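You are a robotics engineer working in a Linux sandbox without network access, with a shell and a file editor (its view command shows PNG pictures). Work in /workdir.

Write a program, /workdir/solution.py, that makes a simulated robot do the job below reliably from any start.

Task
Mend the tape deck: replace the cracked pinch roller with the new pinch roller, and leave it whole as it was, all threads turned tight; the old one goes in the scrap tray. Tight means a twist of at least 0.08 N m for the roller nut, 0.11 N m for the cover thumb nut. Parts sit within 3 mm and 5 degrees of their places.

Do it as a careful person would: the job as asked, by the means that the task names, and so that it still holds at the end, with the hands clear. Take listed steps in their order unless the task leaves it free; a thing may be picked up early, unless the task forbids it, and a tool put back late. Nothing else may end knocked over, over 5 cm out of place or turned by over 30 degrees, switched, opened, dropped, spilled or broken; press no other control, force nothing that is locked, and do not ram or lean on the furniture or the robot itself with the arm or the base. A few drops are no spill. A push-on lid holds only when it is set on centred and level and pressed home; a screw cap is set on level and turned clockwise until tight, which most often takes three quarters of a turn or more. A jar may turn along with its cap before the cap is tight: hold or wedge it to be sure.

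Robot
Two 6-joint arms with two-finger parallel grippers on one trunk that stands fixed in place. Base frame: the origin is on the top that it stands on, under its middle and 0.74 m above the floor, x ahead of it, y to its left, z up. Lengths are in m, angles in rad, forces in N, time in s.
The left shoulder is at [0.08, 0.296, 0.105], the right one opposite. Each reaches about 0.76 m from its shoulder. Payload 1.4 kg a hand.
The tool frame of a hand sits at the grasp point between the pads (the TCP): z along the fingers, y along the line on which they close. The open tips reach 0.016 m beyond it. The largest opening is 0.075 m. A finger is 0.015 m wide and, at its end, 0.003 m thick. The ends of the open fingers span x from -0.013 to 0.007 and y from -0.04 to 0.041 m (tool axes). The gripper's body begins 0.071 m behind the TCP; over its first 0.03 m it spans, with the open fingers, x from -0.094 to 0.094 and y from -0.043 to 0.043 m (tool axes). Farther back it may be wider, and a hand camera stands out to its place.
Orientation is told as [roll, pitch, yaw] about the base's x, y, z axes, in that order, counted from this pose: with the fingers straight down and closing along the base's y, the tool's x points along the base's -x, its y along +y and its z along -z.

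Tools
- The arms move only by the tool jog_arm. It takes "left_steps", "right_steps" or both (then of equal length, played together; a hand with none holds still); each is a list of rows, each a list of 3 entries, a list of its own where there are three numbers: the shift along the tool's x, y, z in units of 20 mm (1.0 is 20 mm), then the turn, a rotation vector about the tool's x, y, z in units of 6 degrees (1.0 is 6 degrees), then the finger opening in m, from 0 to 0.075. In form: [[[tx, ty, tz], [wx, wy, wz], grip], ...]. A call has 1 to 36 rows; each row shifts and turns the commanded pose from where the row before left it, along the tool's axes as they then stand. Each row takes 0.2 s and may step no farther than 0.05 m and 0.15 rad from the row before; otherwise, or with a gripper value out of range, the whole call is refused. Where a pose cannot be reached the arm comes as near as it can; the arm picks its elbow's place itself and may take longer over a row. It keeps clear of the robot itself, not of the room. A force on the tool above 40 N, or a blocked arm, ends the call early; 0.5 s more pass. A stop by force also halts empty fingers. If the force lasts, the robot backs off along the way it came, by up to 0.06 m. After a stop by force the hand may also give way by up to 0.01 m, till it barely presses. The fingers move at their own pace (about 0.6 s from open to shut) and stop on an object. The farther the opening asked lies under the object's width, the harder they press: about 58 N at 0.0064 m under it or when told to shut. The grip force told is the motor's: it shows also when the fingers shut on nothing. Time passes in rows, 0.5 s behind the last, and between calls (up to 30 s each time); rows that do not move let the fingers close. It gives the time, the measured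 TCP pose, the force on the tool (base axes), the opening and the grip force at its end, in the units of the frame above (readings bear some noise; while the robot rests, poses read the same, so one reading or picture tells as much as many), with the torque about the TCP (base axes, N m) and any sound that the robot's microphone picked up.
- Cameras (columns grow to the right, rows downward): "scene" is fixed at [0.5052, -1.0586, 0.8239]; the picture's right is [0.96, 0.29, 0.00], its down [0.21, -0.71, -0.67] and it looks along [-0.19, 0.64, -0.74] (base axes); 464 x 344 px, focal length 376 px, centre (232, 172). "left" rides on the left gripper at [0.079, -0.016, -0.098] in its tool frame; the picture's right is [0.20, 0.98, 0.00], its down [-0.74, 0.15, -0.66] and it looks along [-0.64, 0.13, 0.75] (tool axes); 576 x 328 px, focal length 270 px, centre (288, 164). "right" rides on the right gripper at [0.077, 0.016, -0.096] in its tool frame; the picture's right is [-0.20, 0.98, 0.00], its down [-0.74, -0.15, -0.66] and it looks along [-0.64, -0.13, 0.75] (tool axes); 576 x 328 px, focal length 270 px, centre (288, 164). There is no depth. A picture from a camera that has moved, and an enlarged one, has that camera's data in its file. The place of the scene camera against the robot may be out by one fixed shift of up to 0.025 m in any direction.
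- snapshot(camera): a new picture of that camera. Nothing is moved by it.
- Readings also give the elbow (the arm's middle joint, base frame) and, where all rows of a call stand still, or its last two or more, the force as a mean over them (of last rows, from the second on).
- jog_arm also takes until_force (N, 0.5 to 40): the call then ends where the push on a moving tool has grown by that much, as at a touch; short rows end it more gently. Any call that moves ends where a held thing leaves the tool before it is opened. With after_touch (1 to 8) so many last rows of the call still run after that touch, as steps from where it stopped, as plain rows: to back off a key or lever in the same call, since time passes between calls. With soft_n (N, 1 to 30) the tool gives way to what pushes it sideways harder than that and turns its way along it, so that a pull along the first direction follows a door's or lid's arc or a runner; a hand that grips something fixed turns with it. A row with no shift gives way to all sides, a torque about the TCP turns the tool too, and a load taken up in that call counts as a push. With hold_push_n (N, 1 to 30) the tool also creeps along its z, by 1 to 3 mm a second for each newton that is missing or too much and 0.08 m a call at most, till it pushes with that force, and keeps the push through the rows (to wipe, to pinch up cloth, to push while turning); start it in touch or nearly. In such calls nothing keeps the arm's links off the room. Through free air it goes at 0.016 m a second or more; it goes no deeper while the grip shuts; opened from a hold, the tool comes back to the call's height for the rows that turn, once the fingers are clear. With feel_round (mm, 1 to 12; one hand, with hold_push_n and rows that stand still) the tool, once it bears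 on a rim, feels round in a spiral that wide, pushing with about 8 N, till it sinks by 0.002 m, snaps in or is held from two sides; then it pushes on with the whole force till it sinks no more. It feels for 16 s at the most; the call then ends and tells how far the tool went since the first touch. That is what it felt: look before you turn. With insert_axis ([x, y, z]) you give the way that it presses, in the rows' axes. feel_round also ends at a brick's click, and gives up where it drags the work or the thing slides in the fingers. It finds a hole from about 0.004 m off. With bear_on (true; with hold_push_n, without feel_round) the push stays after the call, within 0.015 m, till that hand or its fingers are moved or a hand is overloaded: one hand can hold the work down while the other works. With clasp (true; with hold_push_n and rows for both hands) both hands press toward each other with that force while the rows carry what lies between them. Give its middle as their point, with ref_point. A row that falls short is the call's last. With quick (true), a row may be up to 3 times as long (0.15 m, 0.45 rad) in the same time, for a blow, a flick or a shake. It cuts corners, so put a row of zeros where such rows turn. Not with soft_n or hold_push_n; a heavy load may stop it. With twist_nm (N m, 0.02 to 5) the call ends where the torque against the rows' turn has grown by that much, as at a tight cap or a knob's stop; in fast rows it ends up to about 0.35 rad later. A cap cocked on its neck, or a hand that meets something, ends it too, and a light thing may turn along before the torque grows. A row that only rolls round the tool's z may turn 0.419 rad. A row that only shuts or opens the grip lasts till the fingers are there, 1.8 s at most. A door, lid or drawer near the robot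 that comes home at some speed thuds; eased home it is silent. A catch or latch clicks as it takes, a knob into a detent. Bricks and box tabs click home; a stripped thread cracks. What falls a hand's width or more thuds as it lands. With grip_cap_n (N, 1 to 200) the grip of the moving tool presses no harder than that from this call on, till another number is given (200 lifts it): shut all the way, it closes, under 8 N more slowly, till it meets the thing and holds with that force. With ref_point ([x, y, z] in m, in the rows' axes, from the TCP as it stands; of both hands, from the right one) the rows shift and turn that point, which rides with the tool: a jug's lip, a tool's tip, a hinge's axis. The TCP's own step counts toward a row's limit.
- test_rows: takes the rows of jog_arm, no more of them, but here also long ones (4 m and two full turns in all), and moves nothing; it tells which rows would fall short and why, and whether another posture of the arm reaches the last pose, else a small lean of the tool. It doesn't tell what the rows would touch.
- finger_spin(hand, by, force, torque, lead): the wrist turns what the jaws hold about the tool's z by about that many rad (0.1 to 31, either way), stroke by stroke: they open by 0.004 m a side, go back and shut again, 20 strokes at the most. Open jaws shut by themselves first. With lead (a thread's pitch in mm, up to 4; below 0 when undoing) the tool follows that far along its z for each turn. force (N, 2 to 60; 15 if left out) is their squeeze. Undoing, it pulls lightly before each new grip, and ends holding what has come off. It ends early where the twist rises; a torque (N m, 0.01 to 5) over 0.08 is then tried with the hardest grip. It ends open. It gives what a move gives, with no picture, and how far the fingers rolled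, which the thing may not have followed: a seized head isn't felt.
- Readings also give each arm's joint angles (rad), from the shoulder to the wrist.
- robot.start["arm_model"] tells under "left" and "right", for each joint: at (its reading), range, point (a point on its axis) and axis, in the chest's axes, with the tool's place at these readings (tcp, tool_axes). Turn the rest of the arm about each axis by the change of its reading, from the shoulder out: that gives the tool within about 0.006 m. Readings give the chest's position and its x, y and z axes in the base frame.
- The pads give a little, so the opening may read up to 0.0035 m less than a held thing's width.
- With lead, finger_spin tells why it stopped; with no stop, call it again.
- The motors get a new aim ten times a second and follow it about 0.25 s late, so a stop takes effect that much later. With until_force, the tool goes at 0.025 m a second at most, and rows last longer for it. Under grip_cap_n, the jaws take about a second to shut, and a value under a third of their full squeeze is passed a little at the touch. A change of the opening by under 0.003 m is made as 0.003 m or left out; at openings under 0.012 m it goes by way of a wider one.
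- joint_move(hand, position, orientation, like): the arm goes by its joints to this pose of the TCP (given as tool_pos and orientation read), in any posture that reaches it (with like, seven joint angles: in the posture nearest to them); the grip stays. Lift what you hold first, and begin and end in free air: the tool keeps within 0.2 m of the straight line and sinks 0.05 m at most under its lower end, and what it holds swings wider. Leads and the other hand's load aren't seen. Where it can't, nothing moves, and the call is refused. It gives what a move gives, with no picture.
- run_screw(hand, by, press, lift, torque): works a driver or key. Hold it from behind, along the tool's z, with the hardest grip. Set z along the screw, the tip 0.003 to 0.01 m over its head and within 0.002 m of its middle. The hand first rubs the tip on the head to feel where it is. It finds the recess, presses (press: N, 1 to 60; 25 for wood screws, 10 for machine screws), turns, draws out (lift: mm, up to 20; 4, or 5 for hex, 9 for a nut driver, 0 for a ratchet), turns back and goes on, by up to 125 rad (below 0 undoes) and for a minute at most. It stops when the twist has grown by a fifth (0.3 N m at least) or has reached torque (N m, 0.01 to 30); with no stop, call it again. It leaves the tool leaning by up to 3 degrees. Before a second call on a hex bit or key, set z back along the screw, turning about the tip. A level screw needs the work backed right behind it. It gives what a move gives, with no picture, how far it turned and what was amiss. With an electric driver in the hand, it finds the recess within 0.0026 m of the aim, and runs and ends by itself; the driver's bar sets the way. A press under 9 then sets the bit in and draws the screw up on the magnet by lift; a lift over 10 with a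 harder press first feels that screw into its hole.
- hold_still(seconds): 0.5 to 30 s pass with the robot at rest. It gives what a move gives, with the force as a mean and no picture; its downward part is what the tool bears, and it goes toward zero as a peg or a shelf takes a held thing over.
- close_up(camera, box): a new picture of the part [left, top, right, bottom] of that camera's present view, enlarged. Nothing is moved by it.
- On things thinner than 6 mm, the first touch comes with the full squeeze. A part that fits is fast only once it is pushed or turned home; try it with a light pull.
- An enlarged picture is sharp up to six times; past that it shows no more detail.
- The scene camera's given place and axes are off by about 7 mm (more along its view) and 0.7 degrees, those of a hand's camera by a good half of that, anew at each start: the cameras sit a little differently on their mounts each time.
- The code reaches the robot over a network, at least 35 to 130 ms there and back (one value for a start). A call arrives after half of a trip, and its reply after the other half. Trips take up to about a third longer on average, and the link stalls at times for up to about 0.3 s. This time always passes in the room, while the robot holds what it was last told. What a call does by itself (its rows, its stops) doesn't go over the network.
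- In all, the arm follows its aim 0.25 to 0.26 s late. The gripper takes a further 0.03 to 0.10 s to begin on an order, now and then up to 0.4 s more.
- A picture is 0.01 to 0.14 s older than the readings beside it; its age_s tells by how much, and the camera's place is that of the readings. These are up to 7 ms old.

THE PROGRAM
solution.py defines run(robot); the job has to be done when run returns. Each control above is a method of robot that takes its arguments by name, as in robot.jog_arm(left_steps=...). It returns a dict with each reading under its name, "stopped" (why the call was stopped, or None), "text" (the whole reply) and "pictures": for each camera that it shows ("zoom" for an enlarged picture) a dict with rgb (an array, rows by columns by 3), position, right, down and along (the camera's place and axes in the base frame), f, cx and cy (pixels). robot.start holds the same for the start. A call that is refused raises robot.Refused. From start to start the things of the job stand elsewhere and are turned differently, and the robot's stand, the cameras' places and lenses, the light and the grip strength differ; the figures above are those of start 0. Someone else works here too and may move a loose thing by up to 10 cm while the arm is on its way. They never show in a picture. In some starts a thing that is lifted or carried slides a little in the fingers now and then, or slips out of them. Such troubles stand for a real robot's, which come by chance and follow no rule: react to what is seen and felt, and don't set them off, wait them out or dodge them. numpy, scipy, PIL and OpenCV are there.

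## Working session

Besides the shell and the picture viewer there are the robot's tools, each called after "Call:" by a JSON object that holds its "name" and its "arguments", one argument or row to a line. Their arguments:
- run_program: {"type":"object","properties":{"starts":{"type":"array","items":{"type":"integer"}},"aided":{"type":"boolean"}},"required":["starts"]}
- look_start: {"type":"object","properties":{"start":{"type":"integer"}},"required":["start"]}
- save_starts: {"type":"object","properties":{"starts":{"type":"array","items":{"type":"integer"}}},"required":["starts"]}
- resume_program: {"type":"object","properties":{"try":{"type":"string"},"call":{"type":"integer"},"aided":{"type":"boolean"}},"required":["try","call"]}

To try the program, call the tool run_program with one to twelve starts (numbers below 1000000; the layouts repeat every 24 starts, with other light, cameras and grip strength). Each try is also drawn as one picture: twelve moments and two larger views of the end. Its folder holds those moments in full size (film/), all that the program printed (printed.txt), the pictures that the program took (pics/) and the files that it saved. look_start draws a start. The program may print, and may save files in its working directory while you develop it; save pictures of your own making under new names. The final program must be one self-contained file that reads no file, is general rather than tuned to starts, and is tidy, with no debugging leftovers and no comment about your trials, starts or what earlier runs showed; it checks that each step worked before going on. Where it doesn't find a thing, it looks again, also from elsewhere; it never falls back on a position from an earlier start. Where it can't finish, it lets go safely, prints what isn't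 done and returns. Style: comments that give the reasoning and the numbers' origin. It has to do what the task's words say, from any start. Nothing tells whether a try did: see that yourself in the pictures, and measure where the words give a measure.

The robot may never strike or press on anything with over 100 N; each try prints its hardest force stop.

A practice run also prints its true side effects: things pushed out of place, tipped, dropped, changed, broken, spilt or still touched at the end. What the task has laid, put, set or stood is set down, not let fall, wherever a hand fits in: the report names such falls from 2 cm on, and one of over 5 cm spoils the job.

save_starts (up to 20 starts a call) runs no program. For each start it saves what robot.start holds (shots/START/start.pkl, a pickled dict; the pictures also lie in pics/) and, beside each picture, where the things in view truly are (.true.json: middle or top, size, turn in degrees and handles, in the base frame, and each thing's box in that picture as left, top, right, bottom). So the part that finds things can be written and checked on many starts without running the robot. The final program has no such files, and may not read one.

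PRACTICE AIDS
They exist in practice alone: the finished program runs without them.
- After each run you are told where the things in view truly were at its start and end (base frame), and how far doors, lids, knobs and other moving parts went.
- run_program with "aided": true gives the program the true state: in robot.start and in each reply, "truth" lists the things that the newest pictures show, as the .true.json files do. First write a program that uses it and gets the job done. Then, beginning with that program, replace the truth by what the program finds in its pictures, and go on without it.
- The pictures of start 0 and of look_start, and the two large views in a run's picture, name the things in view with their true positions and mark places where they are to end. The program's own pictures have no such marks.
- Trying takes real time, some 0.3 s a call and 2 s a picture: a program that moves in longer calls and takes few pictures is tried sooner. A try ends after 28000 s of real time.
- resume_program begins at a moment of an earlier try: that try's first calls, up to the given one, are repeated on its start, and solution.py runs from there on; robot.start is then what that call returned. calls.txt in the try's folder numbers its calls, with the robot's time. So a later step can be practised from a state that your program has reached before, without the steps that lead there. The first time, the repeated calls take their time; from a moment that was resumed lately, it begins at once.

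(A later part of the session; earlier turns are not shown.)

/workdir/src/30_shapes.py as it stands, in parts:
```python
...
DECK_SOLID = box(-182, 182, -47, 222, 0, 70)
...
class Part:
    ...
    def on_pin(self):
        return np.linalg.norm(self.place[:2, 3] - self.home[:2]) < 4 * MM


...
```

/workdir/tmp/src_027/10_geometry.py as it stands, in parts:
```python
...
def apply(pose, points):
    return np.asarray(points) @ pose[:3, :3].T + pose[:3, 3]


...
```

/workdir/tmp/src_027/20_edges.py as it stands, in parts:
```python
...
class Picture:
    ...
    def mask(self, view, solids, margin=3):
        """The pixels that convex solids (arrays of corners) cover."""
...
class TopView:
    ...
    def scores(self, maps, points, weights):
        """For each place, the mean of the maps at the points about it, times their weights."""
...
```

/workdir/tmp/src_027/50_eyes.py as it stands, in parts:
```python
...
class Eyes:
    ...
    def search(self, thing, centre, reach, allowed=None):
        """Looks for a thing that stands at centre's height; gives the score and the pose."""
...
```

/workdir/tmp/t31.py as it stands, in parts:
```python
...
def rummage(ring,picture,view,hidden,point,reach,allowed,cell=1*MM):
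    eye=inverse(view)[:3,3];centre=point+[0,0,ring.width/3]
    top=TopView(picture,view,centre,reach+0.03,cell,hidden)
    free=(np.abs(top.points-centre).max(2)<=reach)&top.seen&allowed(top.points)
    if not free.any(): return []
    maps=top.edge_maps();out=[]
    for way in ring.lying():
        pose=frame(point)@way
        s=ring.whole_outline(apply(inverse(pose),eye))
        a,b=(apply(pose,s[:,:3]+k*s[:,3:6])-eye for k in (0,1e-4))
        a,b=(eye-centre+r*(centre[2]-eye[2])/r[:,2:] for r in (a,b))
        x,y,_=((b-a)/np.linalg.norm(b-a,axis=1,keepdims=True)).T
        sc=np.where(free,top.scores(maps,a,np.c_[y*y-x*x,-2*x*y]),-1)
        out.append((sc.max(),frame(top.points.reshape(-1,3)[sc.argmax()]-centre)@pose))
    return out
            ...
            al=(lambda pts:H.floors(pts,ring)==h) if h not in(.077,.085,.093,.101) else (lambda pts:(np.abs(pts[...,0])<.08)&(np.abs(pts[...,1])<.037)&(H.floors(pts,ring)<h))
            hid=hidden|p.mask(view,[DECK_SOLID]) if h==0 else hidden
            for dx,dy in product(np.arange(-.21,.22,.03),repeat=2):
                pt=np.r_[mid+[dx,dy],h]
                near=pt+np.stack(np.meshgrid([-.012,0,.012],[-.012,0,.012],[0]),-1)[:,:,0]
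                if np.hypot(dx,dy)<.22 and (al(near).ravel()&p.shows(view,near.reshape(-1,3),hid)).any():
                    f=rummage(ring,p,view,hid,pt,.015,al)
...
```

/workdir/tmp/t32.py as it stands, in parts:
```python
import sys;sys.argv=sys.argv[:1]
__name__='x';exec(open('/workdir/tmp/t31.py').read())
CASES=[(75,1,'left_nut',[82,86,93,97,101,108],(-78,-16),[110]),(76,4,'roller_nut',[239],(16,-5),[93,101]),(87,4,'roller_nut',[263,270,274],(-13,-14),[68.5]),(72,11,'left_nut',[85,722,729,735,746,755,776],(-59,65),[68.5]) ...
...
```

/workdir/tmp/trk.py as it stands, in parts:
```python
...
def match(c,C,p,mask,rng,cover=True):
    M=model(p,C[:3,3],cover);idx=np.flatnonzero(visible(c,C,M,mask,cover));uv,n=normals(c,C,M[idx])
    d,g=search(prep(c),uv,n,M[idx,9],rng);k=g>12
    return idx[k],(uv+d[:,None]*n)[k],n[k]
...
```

View /workdir/tmp/a.png

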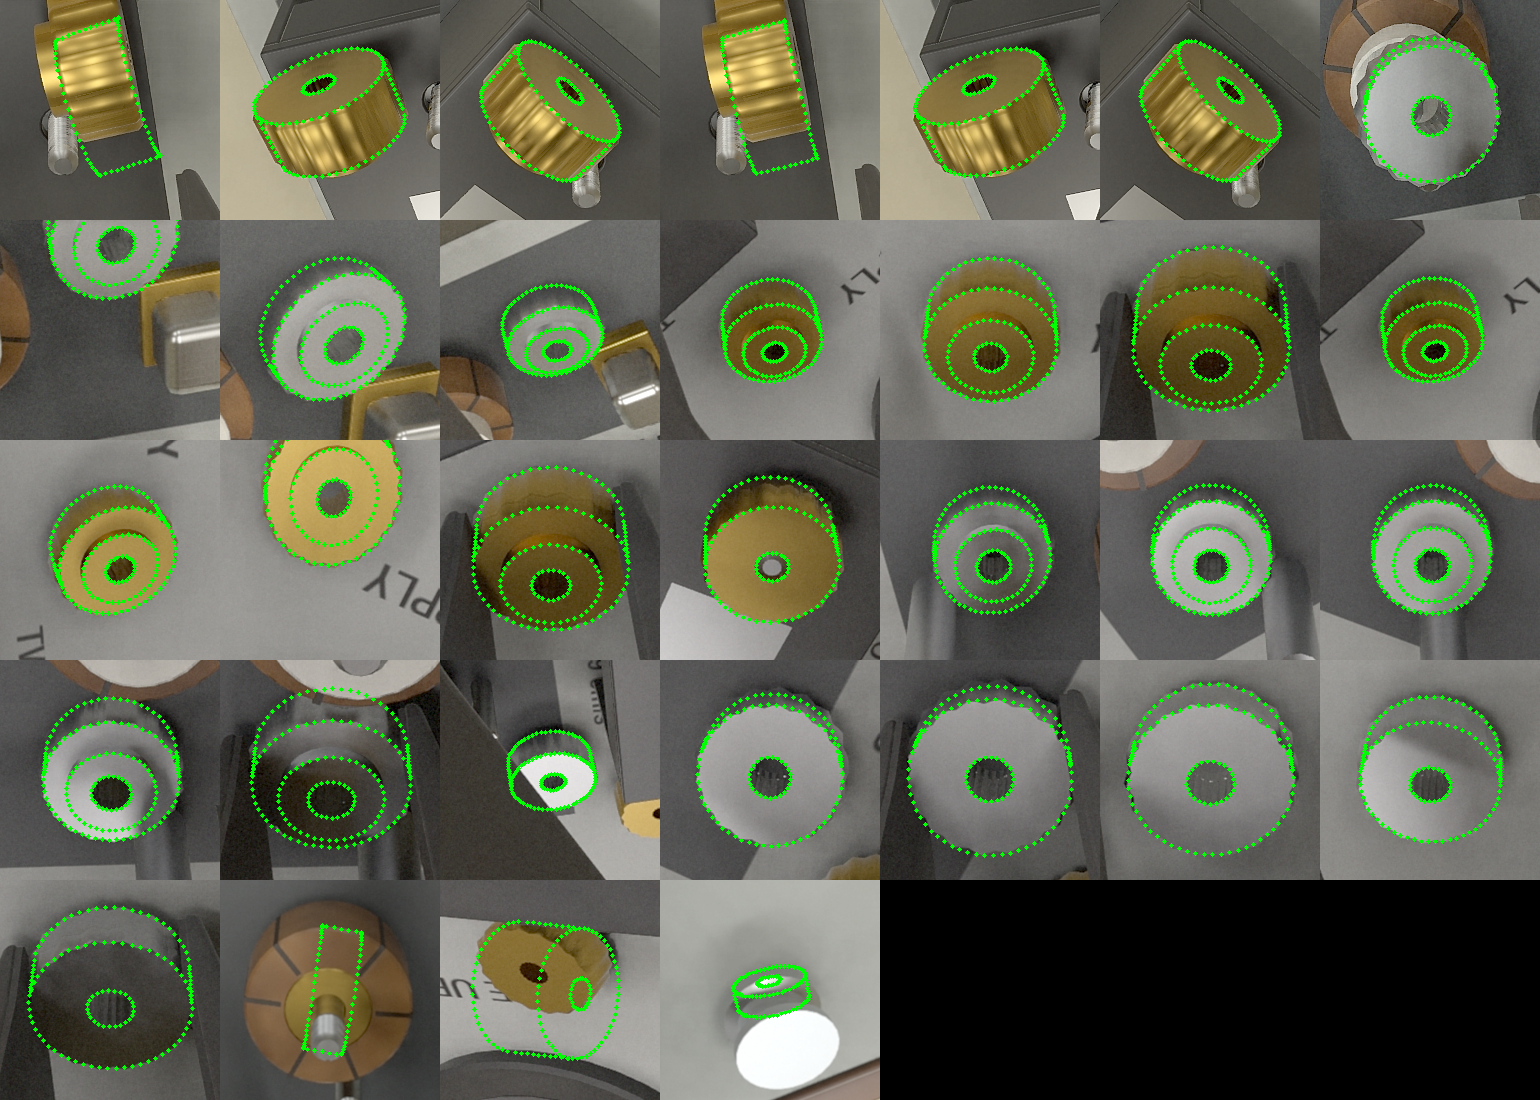

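```bash
cd /workdir; for s in 78 77 94; do echo "== $s"; n=$(grep -n "DROP" runs/027_start$s/trace.txt | tail -1 | cut -d: -f1); tail -n +$n runs/027_start$s/trace.txt | grep -E "^\[|run_path" | grep -v -E "pulse|search|  look|LOST" | cut -c1-170 | head -34; done
```

```text
== 78
[641 1009s] DROP left thumb nut at [-72.   20.3 132.6]
[641 1009s] LIES [('cover thumb ', [-78.0, 22.0, 77.0], 0), ('cover thumb ', [51.0, 46.0, 77.0], 0)]
[642 1015s]    !! jog_arm {'stopped': 'dropped by the harness'}
<run_path>.Lost: the left thumb nut is lost
[642 1015s] HUNT left thumb nut
[646 1020s]   fit left thumb nut 0.26 20/78 [-69.9   0.5 108.7] d [-0.2  0.1 -1.3] [-0. -0.  0.]
[646 1020s]   fit left thumb nut 0.12 9/78 [-69.7   0.3 112. ] d [-0.  -0.1 -1.7] [ 0. -0. -0.]
[646 1020s]   fit left thumb nut 0.13 10/78 [-69.8   0.4 117.3] d [-0.1 -0.  -0. ] [ 0. -0. -0.]
[646 1020s]   fit left thumb nut 0.10 8/78 [-69.7   0.4 119.5] d [-0.  -0.  -1.5] [0. 0. 0.]
[650 1022s]   fit left thumb nut 1.00 78/78 [-65.3  39.2  68.5] d [-0.3  0.1  0. ] [-0.  0.  0.]
[651 1022s] chose room 3 lean 0 roll 50
[655 1030s]   fit left thumb nut 0.19 15/78 [-65.5  39.4  68.5] d [-1.2  0.2  0. ] [-0. -0.  0.]
<run_path>.Lost: the left thumb nut is lost
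[655 1030s] HUNT left thumb nut
[660 1034s]   fit left thumb nut 0.44 34/78 [162.9  -0.1  68.5] d [0.3 0.6 0. ] [ 0.  0. -0.]
[667 1042s]   fit left thumb nut 1.00 78/78 [-65.3  39.3  68.5] d [-0.3  0.1  0. ] [-0.  0. -0.]
[669 1042s] chose room 3 lean 0 roll 50
[673 1050s]   fit left thumb nut 0.19 15/78 [-65.6  39.4  68.5] d [-1.2  0.1  0. ] [-0. -0.  0.]
<run_path>.Lost: the left thumb nut is lost
[673 1050s] HUNT left thumb nut
[678 1054s]   fit left thumb nut 0.49 38/78 [162.3  -0.3  68.5] d [-0.3 -0.6  0. ] [ 0. -0. -0.]
[685 1062s]   fit left thumb nut 1.00 78/78 [-65.4  39.3  68.5] d [-0.4  0.1  0. ] [-0.  0.  0.]
[687 1062s] chose room 3 lean 0 roll 50
[691 1069s]   fit left thumb nut 0.18 14/78 [-65.5  39.4  68.5] d [-1.1  1.1  0. ] [-0. -0.  0.]
<run_path>.Lost: the left thumb nut is lost
[691 1069s] HUNT left thumb nut
[696 1074s]   fit left thumb nut 0.56 44/78 [162.2  -0.2  68.5] d [-0.5 -0.5  0. ] [ 0. -0.  0.]
[698 1074s] chose room 10 lean 0 roll -40
[699 1078s] MISS err [-3.7 -0.7 -6.1] yaw -23.7 tilt [ 2.7 -9.1] F -0.3 0.9 -1.0 M 0.04 0.02 -0.03 w 37.4 0.1
<run_path>.Lost: the left thumb nut is lost
[701 1080s] HUNT left thumb nut
[707 1089s] MISS err [-3.6 -2.  -5.1] yaw -17.1 tilt [ 4.2 -9. ] F -1.5 0.7 -0.9 M 0.03 0.03 0.0 w 3.5 0.1
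[742 1135s] MISS err [ 5.1  3.4 -0.3] yaw 74.3 tilt [ 0.6 -1.9] F 0.3 0.9 -0.1 M 0.0 -0.03 -0.01 w 3.5 0.0
[754 1149s]   fit left thumb nut 1.00 78/78 [-65.4  39.3  68.5] d [-0.4  0.1  0. ] [-0.  0. -0.]
== 77
[182 360s] DROP head cover at [  0.6   2.2 106.1]
[182 360s] LIES [('head cover', [-15.0, -11.0, 107.0], 0), ('cover thumb ', [-78.0, 56.0, 76.0], 0), ('cover thumb ', [52.0, 57.0, 76.0], 0)]
[183 367s]    !! jog_arm {'stopped': 'dropped by the harness'}
[183 367s] MISS err [ -7.9  -2.7 -38.5] yaw 0.1 tilt [-0.9  1.6] F -0.9 0.8 0.0 M 0.01 0.0 -0.02 w 55.8 25.4
<run_path>.Blocked: the hand is blocked
[188 378s] MISS err [0.8 2.3 9.1] yaw 89.2 tilt [ 1.2 -1. ] F -0.3 -0.9 3.7 M 0.07 0.11 -0.04 w 56.8 21.7
[189 378s]   fit head cover 0.23 24/174 [ 1.4 -0.8 21.7] d [ 1.4 -0.8  0. ] [-0.  -0.   1.5]
[189 378s]   fit head cover 0.23 23/174 [ 1.3 -0.2 21.4] d [ 1.3 -0.3 -0.3] [-0.1 -0.2  0.8]
[190 381s] MISS err [ 0.4  2.9 23. ] yaw 88.9 tilt [ 2.  -1.8] F 1.4 1.2 11.5 M 0.16 0.3 -0.13 w 56.8 21.7
<run_path>.Blocked: the hand is blocked
[193 386s] MISS err [1.4 2.1 7.8] yaw 89.7 tilt [ 0.6 -0.9] F 2.0 0.6 4.1 M -0.02 -0.08 -0.01 w 56.1 24.4
[194 386s]   fit head cover 0.24 24/174 [ 1.2 -0.4 21.7] d [ 1.2 -0.5  0. ] [ 0.  -0.   0.3]
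[194 386s]   fit head cover 0.19 19/174 [ 0.8 -0.2 21.5] d [ 0.9 -0.3 -0.2] [-0.1 -0.4  0. ]
[195 388s] MISS err [ 1.5  2.3 22.1] yaw 89.2 tilt [ 1.8 -1.9] F 2.6 0.5 12.2 M 0.14 0.29 -0.07 w 56.1 24.4
<run_path>.Blocked: the hand is blocked
[198 392s] MISS err [1.3 2.5 7.9] yaw 89.5 tilt [ 1. -1.] F 1.1 0.3 2.4 M 0.05 -0.11 -0.01 w 55.9 23.4
[199 392s]   fit head cover 0.25 25/174 [ 1.   0.4 21.6] d [ 1.   0.3 -0. ] [0.  0.  0.4]
[199 392s]   fit head cover 0.22 22/174 [ 0.4 -0.1 21.8] d [ 0.5 -0.1  0.2] [-0.  -0.4 -0.6]
[200 395s] MISS err [ 0.9  2.1 21.2] yaw 89.5 tilt [ 1.6 -1.4] F 2.0 0.6 11.4 M 0.19 0.27 -0.03 w 55.9 22.9
<run_path>.Blocked: the hand is blocked
[203 399s] MISS err [1.8 2.1 7.3] yaw 89.3 tilt [ 0.8 -0.8] F 0.6 0.5 3.2 M 0.01 -0.19 -0.01 w 55.9 23.2
[204 399s]   fit head cover 0.40 40/174 [ 1.1  0.7 21.6] d [ 1.1  0.6 -0. ] [0.  0.  1.1]
[204 399s]   fit head cover 0.41 41/174 [ 0.8  0.6 21.2] d [ 0.9  0.5 -0.5] [ 0.1 -0.4  1.1]
[205 401s] MISS err [ 1.2  2.2 21.5] yaw 89.7 tilt [ 1.6 -1.8] F 3.4 0.9 12.7 M 0.15 0.3 -0.01 w 55.9 23.0
<run_path>.Blocked: the hand is blocked
[208 406s] MISS err [1.8 1.  7.3] yaw 89.4 tilt [ 1. -1.] F 0.6 0.3 2.7 M 0.0 -0.08 0.0 w 55.9 23.3
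[209 406s]   fit head cover 0.39 39/174 [ 1.   0.7 21.6] d [ 1.1  0.6 -0. ] [0.  0.  0.9]
[209 406s]   fit head cover 0.39 38/174 [ 0.8  0.6 21. ] d [ 0.9  0.5 -0.6] [ 0.1 -0.4  0.9]
[210 408s] MISS err [ 2.   0.3 21.4] yaw 89.3 tilt [ 1.3 -1.9] F 1.5 1.0 11.8 M 0.19 0.24 -0.04 w 55.9 23.1
<run_path>.Blocked: the hand is blocked
[213 412s] MISS err [1.8 1.9 7.2] yaw 89.5 tilt [ 1.  -0.9] F -0.1 -0.8 2.1 M 0.1 -0.13 0.0 w 55.9 23.2
[214 412s]   fit head cover 0.40 40/174 [ 1.   0.7 21.7] d [1.  0.6 0. ] [-0.  -0.   0.9]
[214 412s]   fit head cover 0.38 37/174 [-0.4  0.6 21.7] d [-0.4  0.5  0. ] [ 0.1 -1.3  0.8]
[215 415s] MISS err [ 1.3  1.9 21.5] yaw 89.5 tilt [ 1.6 -1.8] F 2.5 1.6 12.0 M 0.21 0.23 -0.01 w 55.9 23.4
== 94
[72 166s] DROP left thumb nut at [-67.4   2.  134.6]
[72 166s] LIES [('cover thumb ', [-75.0, 1.0, 119.0], 0), ('cover thumb ', [65.0, 2.0, 114.0], 0)]
[73 172s]    !! jog_arm {'stopped': 'dropped by the harness'}
[74 174s]    !! jog_arm {'stopped': 'stopped in row 5 (right hand): the held thing left the tool; the commanded pose is now the measured one'}
<run_path>.Blocked: the hand is blocked
[76 174s] chose room 10 lean 0 roll 30
<run_path>.Lost: the left thumb nut is lost
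[78 181s] HUNT left thumb nut
[83 184s]   fit left thumb nut 0.38 30/78 [-70.    3.2 110.1] d [0.  0.  0.1] [ 0.  0. -0.]
[84 184s]   fit left thumb nut 0.13 10/78 [-235.2  151.5    1.4] d [-1.1 -0.7  1.4] [ 0.  0. -0.]
[88 188s]   fit left thumb nut 0.49 36/78 [-67.6   1.8 110.1] d [0.1 0.1 0.1] [ 0. -0.  0.]
[92 191s]   fit left thumb nut 0.60 47/78 [-63.1  -2.2 110.1] d [-0.3 -0.3  0.1] [-0. -0. -0.]
[96 191s] chose room 10 lean 0 roll -30
[100 197s]   fit left thumb nut 0.49 38/78 [-67.   -0.4 110.2] d [ 0.2 -0.2  0.1] [ 0. -0. -0.]
[103 200s] at left thumb nut err [-0.2  0.2 -0.2] yaw 3.1 tilt [-0.5  0.3] F 1.2 0.3 -0.3 M -0.01 -0.01 0.05 w 36.9 0.1
[106 202s]   fit left thumb nut 0.40 25/78 [-66.1   0.3 110.2] d [0.9 0.  0. ] [-0. -0. -0.]
[106 202s] holds p [-67.1   0.4 127.4] yaw 3.1 tilt [-0.2  0.4] F -0.2 0.2 -0.2 M -0.01 0.02 -0.02 w 22.2 21.7 held [-0.2 -0.  17.3]
[107 205s] MISS err [ -1.2  -0.2 -17.6] yaw 3.0 tilt [-1.4  2.6] F -2.1 3.1 -16.8 M -0.02 -0.01 0.07 w 22.2 21.9
[107 205s] slid p [-68.3   0.2 128.6] yaw 3.0 tilt [-1.4  2.6] F -2.1 3.1 -16.8 M -0.02 -0.01 0.07 w 22.2 21.9 [ -1.8  -0.5 -17.6]
[108 206s] MISS err [  0.7   0.1 -15.7] yaw 3.0 tilt [-1.3  2.2] F -1.2 0.6 -11.0 M 0.05 -0.07 0.0 w 21.9 20.5
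[108 206s] slid p [-68.2  -0.  130.6] yaw 3.0 tilt [-1.3  2.2] F -1.2 0.6 -11.0 M 0.05 -0.07 0.0 w 21.9 20.5 [  0.2  -0.2 -15.7]
[109 207s] MISS err [  0.7   0.1 -14.6] yaw 3.0 tilt [-1.1  1.9] F -1.3 1.8 -12.2 M 0.06 -0.05 0.04 w 21.9 19.7
[109 207s] slid p [-68.   -0.3 131.7] yaw 3.0 tilt [-1.1  1.9] F -1.3 1.8 -12.2 M 0.06 -0.05 0.04 w 21.9 19.7 [  0.3  -0.2 -14.6]
[110 209s] MISS err [  0.4   0.4 -14.1] yaw 3.1 tilt [-1.1  1.6] F -1.9 1.1 -10.4 M 0.04 -0.05 0.0 w 21.9 23.7
[110 209s] slid p [-68.1  -0.2 132.1] yaw 3.1 tilt [-1.1  1.6] F -1.9 1.1 -10.4 M 0.04 -0.05 0.0 w 21.9 23.7 [  0.    0.1 -14.1]
[112 211s] olution.py", line 1616, in run
<run_path>.Failure: the left thumb nut sticks on its pin
```

```bash
cd /workdir; cat > tmp/t33.py <<'E'
import re,glob,numpy as np,sys
for f in sorted(sum((glob.glob(f'runs/{r}_start*/trace.txt') for r in sys.argv[1:]),[])):
    held=None
    for l in open(f):
        m=re.search(r'holds .*held \[(.*?)\]',l)
        m=re.match(r'\[(\d+) .*fit (\D+) (\d\.\d\d) \S+ \[(.*?)\] d \[(.*?)\] \[(.*?)\]',l)
        if m:
            p,d,r=(np.array(m[k].split(),float) for k in (4,5,6))
            if np.abs(p[:2]).max()<8 and 10<p[2]<35 and (np.linalg.norm(d)>1.3 or abs(r[1])>2.5 or float(m[3])<.45): print(f[5:16],m[1],m[2],m[3],p,d,r)
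E
python3 tmp/t33.py 023 025 026 027 | grep -v -E "027_start7[72]" | head -50
```

```text
023_start0/ 80 left thumb nut 0.87 [-1.1 -0.3 19.1] [ 0.8  1.5 -0. ] [-0. -0. -0.]
023_start0/ 80 left thumb nut 0.83 [-1.7 -0.5 19.7] [0.1 1.2 0.6] [ 0.1 -0.9  0. ]
023_start0/ 143 right thumb nut 0.65 [ 0.5 -0.1 18.5] [1.3 0.7 0. ] [0. 0. 0.]
023_start0/ 225 roller nut 0.96 [ 1.4 -0.1 19. ] [1.  1.8 0. ] [-0.  0.  0.]
023_start0/ 225 roller nut 0.96 [ 0.5 -0.3 20.1] [0.1 1.6 1.1] [ 0.1 -0.6  0. ]
023_start0/ 587 right thumb nut 0.89 [-1.8  0.3 19.1] [-0.  -3.1  0. ] [-0.   0.  -0.1]
023_start0/ 587 right thumb nut 0.19 [-1.4  3.2 18.9] [ 0.5 -0.3 -0.2] [-0.   0.3 -0. ]
023_start14 74 left thumb nut 0.84 [-1.5 -0.6 19.2] [-0.9  0.9  0.5] [ 0.  -0.9  0. ]
023_start14 133 right thumb nut 0.95 [ 0.7 -0.2 16.8] [ 0.5  1.5 -0. ] [ 0. -0. -0.]
023_start14 133 right thumb nut 0.91 [-0.1 -0.5 17.7] [-0.2  1.2  0.8] [ 0.1 -0.8  0. ]
023_start15 78 left thumb nut 0.14 [-1.1  0.2 16.8] [-0.3  0.8 -0. ] [ 0. -0.  0.]
023_start15 78 left thumb nut 0.46 [ 1.1 -0.5 20. ] [1.9 0.2 3.1] [ 0.  -0.2  0. ]
023_start15 217 roller nut 0.87 [ 0.3 -0.1 17.4] [1.8 1.1 0. ] [-0.  0.  0.]
023_start15 217 roller nut 0.90 [-0.8 -0.4 18.8] [0.7 0.8 1.5] [ 0.  -0.3  0. ]
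023_start19 141 right thumb nut 0.84 [ 2.4 -0.2 18.3] [2.9 0.4 0. ] [-0.  0.  0.]
023_start19 141 right thumb nut 0.87 [ 1.4 -0.3 19.5] [1.9 0.3 1.2] [ 0.  -0.3  0. ]
023_start19 217 roller nut 0.97 [ 0.5 -0.1 18.5] [1.3 0.4 0. ] [-0.  0.  0.]
023_start2/ 138 right thumb nut 0.60 [ 0.7 -0.1 16.5] [1.  1.1 0. ] [0. 0. 0.]
023_start2/ 214 roller nut 0.93 [ 0.5 -0.2 17.2] [ 0.7  1.2 -0. ] [-0. -0. -0.]
023_start20 149 right thumb nut 0.89 [ 1.7 -0.1 18.1] [2.3 0.7 0. ] [-0.  0.  0.]
023_start20 149 right thumb nut 0.87 [ 0.7 -0.3 19.1] [1.3 0.5 1.1] [ 0.  -0.8  0. ]
023_start20 232 roller nut 0.88 [ 1.4 -0.2 17.7] [2.3 0.9 0. ] [-0.  0.  0.]
023_start20 232 roller nut 0.93 [ 0.6 -0.3 18.9] [1.5 0.8 1.2] [0. 0. 0.]
023_start3/ 134 right thumb nut 0.89 [ 0.6 -0.1 17.4] [1.1 1.2 0. ] [-0. -0. -0.]
023_start3/ 208 roller nut 0.94 [ 1.6 -0.1 17.1] [1.2 1.5 0. ] [-0.  0.  0.]
023_start3/ 208 roller nut 0.97 [ 0.4 -0.4 18.5] [0.  1.2 1.5] [ 0.1 -0.5  0. ]
023_start5/ 146 right thumb nut 0.84 [ 0.7 -0.  18. ] [1.4 0.9 0. ] [-0. -0. -0.]
025_start24 79 left thumb nut 0.97 [ 2.  -0.  16.9] [1.3 1.4 0. ] [-0.  0.  0.]
025_start24 79 left thumb nut 0.95 [ 1.  -0.3 18.2] [0.2 1.1 1.3] [ 0.1 -0.6  0. ]
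025_start24 348 spacer 1.00 [ 0.4  0.  18.1] [ 1.3  0.  -0.3] [ 0.  -4.1  0. ]
025_start26 74 left thumb nut 0.87 [ 1.1 -0.3 18. ] [ 1.7  0.7 -0. ] [-0.  -0.  -0.1]
025_start26 134 right thumb nut 0.85 [-1.  -0.1 18.3] [ 0.6  1.4 -0. ] [-0. -0. -0.]
025_start26 134 right thumb nut 0.84 [-1.5 -0.4 18.8] [0.1 1.2 0.5] [ 0.1 -0.9  0. ]
025_start26 217 roller nut 0.90 [ 0.6 -0.  17. ] [1.2 1.7 0. ] [-0.  0.  0.]
025_start26 217 roller nut 0.91 [-0.4 -0.2 18.2] [0.2 1.5 1.2] [ 0.1 -0.7  0. ]
025_start30 168 right thumb nut 0.90 [ 1.1 -0.  17.6] [1.2 1.3 0. ] [-0. -0. -0.]
025_start30 168 right thumb nut 0.88 [ 0.2 -0.4 18.6] [0.2 1.  1.1] [ 0.1 -0.6  0. ]
025_start30 258 roller nut 0.77 [-0.5 -0.3 18.1] [1. 1. 0.] [-0.  0.  0.]
025_start30 258 roller nut 0.77 [-1.4 -0.6 19.4] [0.1 0.8 1.3] [ 0.  -0.3  0. ]
025_start33 254 roller nut 0.67 [ 0.6 -0.2 17.7] [1.2 1.1 0.1] [-0.   0.   0.1]
025_start33 254 roller nut 0.71 [ 0.1 -0.3 18.7] [0.6 0.9 1.1] [ 0.   1.1 -0. ]
025_start35 76 left thumb nut 0.93 [ 0.6 -0.3 18.3] [ 1.   1.1 -0. ] [-0.  -0.  -0.1]
025_start35 143 right thumb nut 0.93 [ 0.6 -0.  16.8] [ 1.3  1.4 -0. ] [ 0. -0. -0.]
025_start35 143 right thumb nut 0.95 [-0.3 -0.4 17.7] [0.5 1.  0.9] [ 0.1 -1.1  0. ]
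025_start35 231 roller nut 0.87 [-0.4 -0.2 18.1] [0.2 1.5 0. ] [-0.  0.  0.]
025_start35 231 roller nut 0.85 [-1.2 -0.4 19.2] [-0.5  1.3  1.1] [ 0.1  0.1 -0. ]
025_start43 145 right thumb nut 1.00 [ 1.9 -0.1 17.2] [2.3 0.7 0. ] [-0. -0. -0.]
025_start43 145 right thumb nut 0.98 [ 1.2 -0.3 18. ] [1.6 0.5 0.8] [ 0.  -0.7  0. ]
025_start43 229 roller nut 0.83 [ 1.5 -0.1 17.7] [2.  0.5 0. ] [-0.  0.  0.]
025_start43 229 roller nut 0.82 [ 0.8 -0.2 18.4] [1.3 0.4 0.8] [ 0.  -0.4  0. ]
```

```bash
cd /workdir; python3 tmp/t33.py 023 025 026 027 | grep -v -E "027_start7[72]" | python3 -c "
import sys,re,numpy as np
for l in sys.stdin:
    a=re.findall(r'\[(.*?)\]',l);d=np.array(a[1].split(),float);r=np.array(a[2].split(),float);sh=float(re.search(r' (\d\.\d\d) ',l)[1])
    c=int(l.split()[1])
    if (c>270 or 'cover' in l or 'spacer' in l or np.linalg.norm(d)>3.3 or sh<.45 or abs(r[1])>2.5): print(l.rstrip())
" | head -50
```

```text
023_start0/ 587 right thumb nut 0.89 [-1.8  0.3 19.1] [-0.  -3.1  0. ] [-0.   0.  -0.1]
023_start0/ 587 right thumb nut 0.19 [-1.4  3.2 18.9] [ 0.5 -0.3 -0.2] [-0.   0.3 -0. ]
023_start15 78 left thumb nut 0.14 [-1.1  0.2 16.8] [-0.3  0.8 -0. ] [ 0. -0.  0.]
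023_start15 78 left thumb nut 0.46 [ 1.1 -0.5 20. ] [1.9 0.2 3.1] [ 0.  -0.2  0. ]
025_start24 348 spacer 1.00 [ 0.4  0.  18.1] [ 1.3  0.  -0.3] [ 0.  -4.1  0. ]
025_start49 492 head cover 0.62 [ 1.6  0.  23.4] [ 1.4 -0.1  0.3] [0.1 1.4 0.6]
026_start44 237 roller nut 0.58 [-0.6  0.7 15.5] [-0.3 -0.6 -1.8] [-0.   4.3  0. ]
027_start73 622 roller nut 0.43 [-0.7  1.6 18.6] [-0.7  1.6  0. ] [ 0. -0.  0.]
027_start73 622 roller nut 0.49 [-2.   1.3 19.8] [-2.   1.3  1.2] [ 0.1 -1.9  0. ]
027_start73 631 roller nut 0.42 [-2.   1.5 19.8] [ 0. -0. -0.] [ 0. -0.  0.]
027_start73 631 roller nut 0.49 [-2.4  1.5 18.8] [-0.4  0.  -1. ] [ 0.  -4.1  0. ]
027_start73 635 roller nut 0.44 [-2.3  1.5 18.8] [ 0.1 -0.   0. ] [ 0.  -0.   0.1]
027_start73 635 roller nut 0.52 [-3.   1.6 17.4] [-0.6  0.1 -1.3] [ 0.  -6.3  0. ]
```

```bash
cd /workdir; python3 - <<'E'
s=open('tmp/t31.py').read()
s=s.replace("sc=np.where(free,top.scores(maps,a,np.c_[y*y-x*x,-2*x*y]),-1)","w=np.c_[y*y-x*x,-2*x*y];sc=np.where(free,top.scores(maps,a,w-w.mean(0)),-1)")
s=s.replace("hid=hidden|p.mask(view,[DECK_SOLID]) if h==0 else hidden","""sol=[apply(t.place,t.solid) for t in H.eyes.things if t is not ring and t.place is not None and not(t is job.cover and h>.105) and not (t is not job.cover and t.on_pin() and h>.07)]
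            hid=hidden|p.mask(view,[DECK_SOLID]*(h==0)+sol,1)""")
s=s.replace("np.arange(-.21,.22,.03)","np.arange(-.15,.16,.03)").replace("<.22 and","<.16 and")
open('tmp/t31.py','w').write(s)
E
python3 tmp/t31.py
```

```text
Traceback (most recent call last):
  File "/workdir/tmp/t31.py", line 35, in <module>
    hid=hidden|p.mask(view,[DECK_SOLID]*(h==0)+sol,1)
                           ~~~~~~~~~~~~^^~~~~~
TypeError: can't multiply sequence by non-int of type 'numpy.bool'
```

```bash
cd /workdir; sed -i 's/\[DECK_SOLID\]\*(h==0)/[DECK_SOLID]*int(h==0)/' tmp/t31.py; python3 tmp/t31.py
```

```text
75 81 5.3s 89 *0.46 [-78 -15 115] t180 | 0.41 [-44  -9 121] t90 | 0.40 [-80   5 121] t90 | 0.37 [-43  -4 118] t0 | 0.35 [ 52  -6 118] t0
75 85 4.0s 68 *0.61 [-78 -17 121] t90 | 0.40 [-15  46  79] t90 | 0.37 [-71 -23 121] t90 | 0.36 [-74  -2 121] t90 | 0.34 [-69  17 118] t0
75 92 5.1s 89 *0.64 [-76 -16 118] t0 | *0.34 [-69 -14 121] t90 | 0.29 [-71   8 121] t90 | 0.27 [-100  -36   79] t90 | 0.26 [ 60 -24 115] t180
75 96 5.3s 91 *0.51 [-78 -15 115] t180 | 0.40 [-44  -9 121] t90 | 0.39 [-80   5 121] t90 | 0.36 [-44  -4 118] t0 | 0.34 [ 52  -6 118] t0
76 238 8.1s 147 *0.78 [ 15  -7 108] t0 | *0.73 [ 16  -4 100] t0 | *0.57 [17  0 92] t0 | *0.52 [ 15  -6 108] t0 | 0.50 [-46  13  73] t180
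76 242 6.5s 118 0.41 [-49  10  81] t180 | 0.40 [-73   8  76] t0 | 0.39 [-45   9  73] t180 | 0.38 [-56  11  96] t90 | 0.38 [-63  12 100] t0
76 245 7.2s 136 *0.77 [ 15  -5 100] t0 | *0.72 [ 16  -9 108] t0 | *0.68 [ 16  -5 100] t0 | *0.64 [14 -1 92] t0 | *0.57 [12  3 84] t0
76 248 6.8s 120 0.44 [-29 -13 100] t0 | 0.44 [-29 -22 108] t0 | 0.42 [-46   8  80] t90 | 0.41 [-46 -23 108] t0 | 0.41 [-46 -19 104] t90
76 251 6.4s 122 *0.88 [ 17  -3 100] t0 | *0.86 [ 15  -5 108] t0 | *0.78 [17 -2 92] t0 | *0.76 [18 -2 92] t0 | *0.70 [17 -3 92] t0
76 254 7.8s 142 *0.71 [ 13  -7 108] t0 | *0.65 [ 21  -6 100] t0 | 0.57 [28 -5 92] t0 | 0.55 [32 -3 92] t0 | 0.55 [29 -4 96] t90
80 252 4.3s 151 0.50 [-48  15  72] t0 | 0.49 [-40  -5 104] t0 | *0.47 [ -8 -34  87] t90 | 0.47 [-25   0  96] t0 | 0.46 [-45  10  80] t0
80 256 3.6s 123 0.45 [-80  12  96] t0 | 0.44 [-76  11  88] t0 | 0.43 [-72   9  80] t0 | 0.43 [-48  15  72] t0 | 0.42 [-44  13  72] t0
80 259 4.1s 142 0.51 [-32  -3 103] t90 | 0.46 [ 26 -22 104] t0 | 0.45 [-36   2  95] t90 | 0.45 [-48  12  72] t0 | *0.45 [ -5 -32  79] t90
80 262 3.9s 131 0.50 [-44 -18 103] t90 | 0.49 [-44 -10  95] t90 | 0.49 [-44   8  79] t90 | 0.49 [-45   1  80] t0 | *0.48 [ -8 -32  79] t90
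80 265 3.8s 132 0.57 [ 13 -11 104] t0 | 0.55 [23  3 80] t0 | 0.54 [21 -1 88] t0 | 0.51 [19 -2 96] t0 | 0.50 [18 -2 96] t0
80 268 5.1s 173 *0.73 [ -8 -30  79] t90 | 0.68 [-14 -31  87] t90 | 0.57 [-20 -32  95] t90 | 0.52 [  5 -10 103] t90 | 0.52 [-31 -32 111] t90
87 262 7.9s 148 *0.93 [-13 -12  76] t0 | *0.84 [-12 -16  84] t0 | 0.79 [21  1 81] t180 | *0.78 [-11 -20  92] t0 | 0.77 [21 -3 89] t180
87 266 6.6s 123 0.42 [-69   9  76] t0 | 0.41 [-78  11  92] t0 | 0.40 [-54  10  88] t90 | 0.38 [-75  11  84] t0 | 0.38 [-63  12 108] t0
87 269 7.8s 142 *0.84 [-13 -12  76] t0 | 0.82 [19 -1 84] t0 | *0.81 [-10 -16  84] t0 | 0.76 [20 -3 89] t180 | *0.74 [ -7 -19  89] t180
87 273 7.4s 130 *0.77 [-13 -11  73] t180 | *0.74 [-14 -19  81] t180 | 0.73 [-16 -29  89] t180 | 0.67 [-17 -37  97] t180 | 0.63 [-15 -28  89] t180
72 734 6.3s 109 *0.81 [-59  65  74] t180 | *0.68 [-61  62  77] t0 | 0.39 [-50  -5 121] t90 | 0.36 [-48  -4 121] t90 | 0.34 [ 55   5 121] t90
72 738 3.8s 67 0.43 [ 58   5 121] t90 | 0.40 [-50  -6 121] t90 | 0.38 [-76   4 121] t90 | 0.35 [-72 -21 121] t90 | 0.31 [-48   4 121] t90
72 745 4.1s 74 *0.86 [-60  65  77] t0 | 0.38 [-76  16 121] t90 | 0.35 [-73  29  79] t90 | 0.32 [-84  16 121] t90 | 0.32 [-82  23 121] t90
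72 750 3.9s 72 *0.87 [-61  65  77] t0 | *0.60 [-65  67  77] t0 | 0.33 [-81  -1 121] t90 | 0.31 [-28 201  79] t90 | 0.31 [-82  19 121] t90
```

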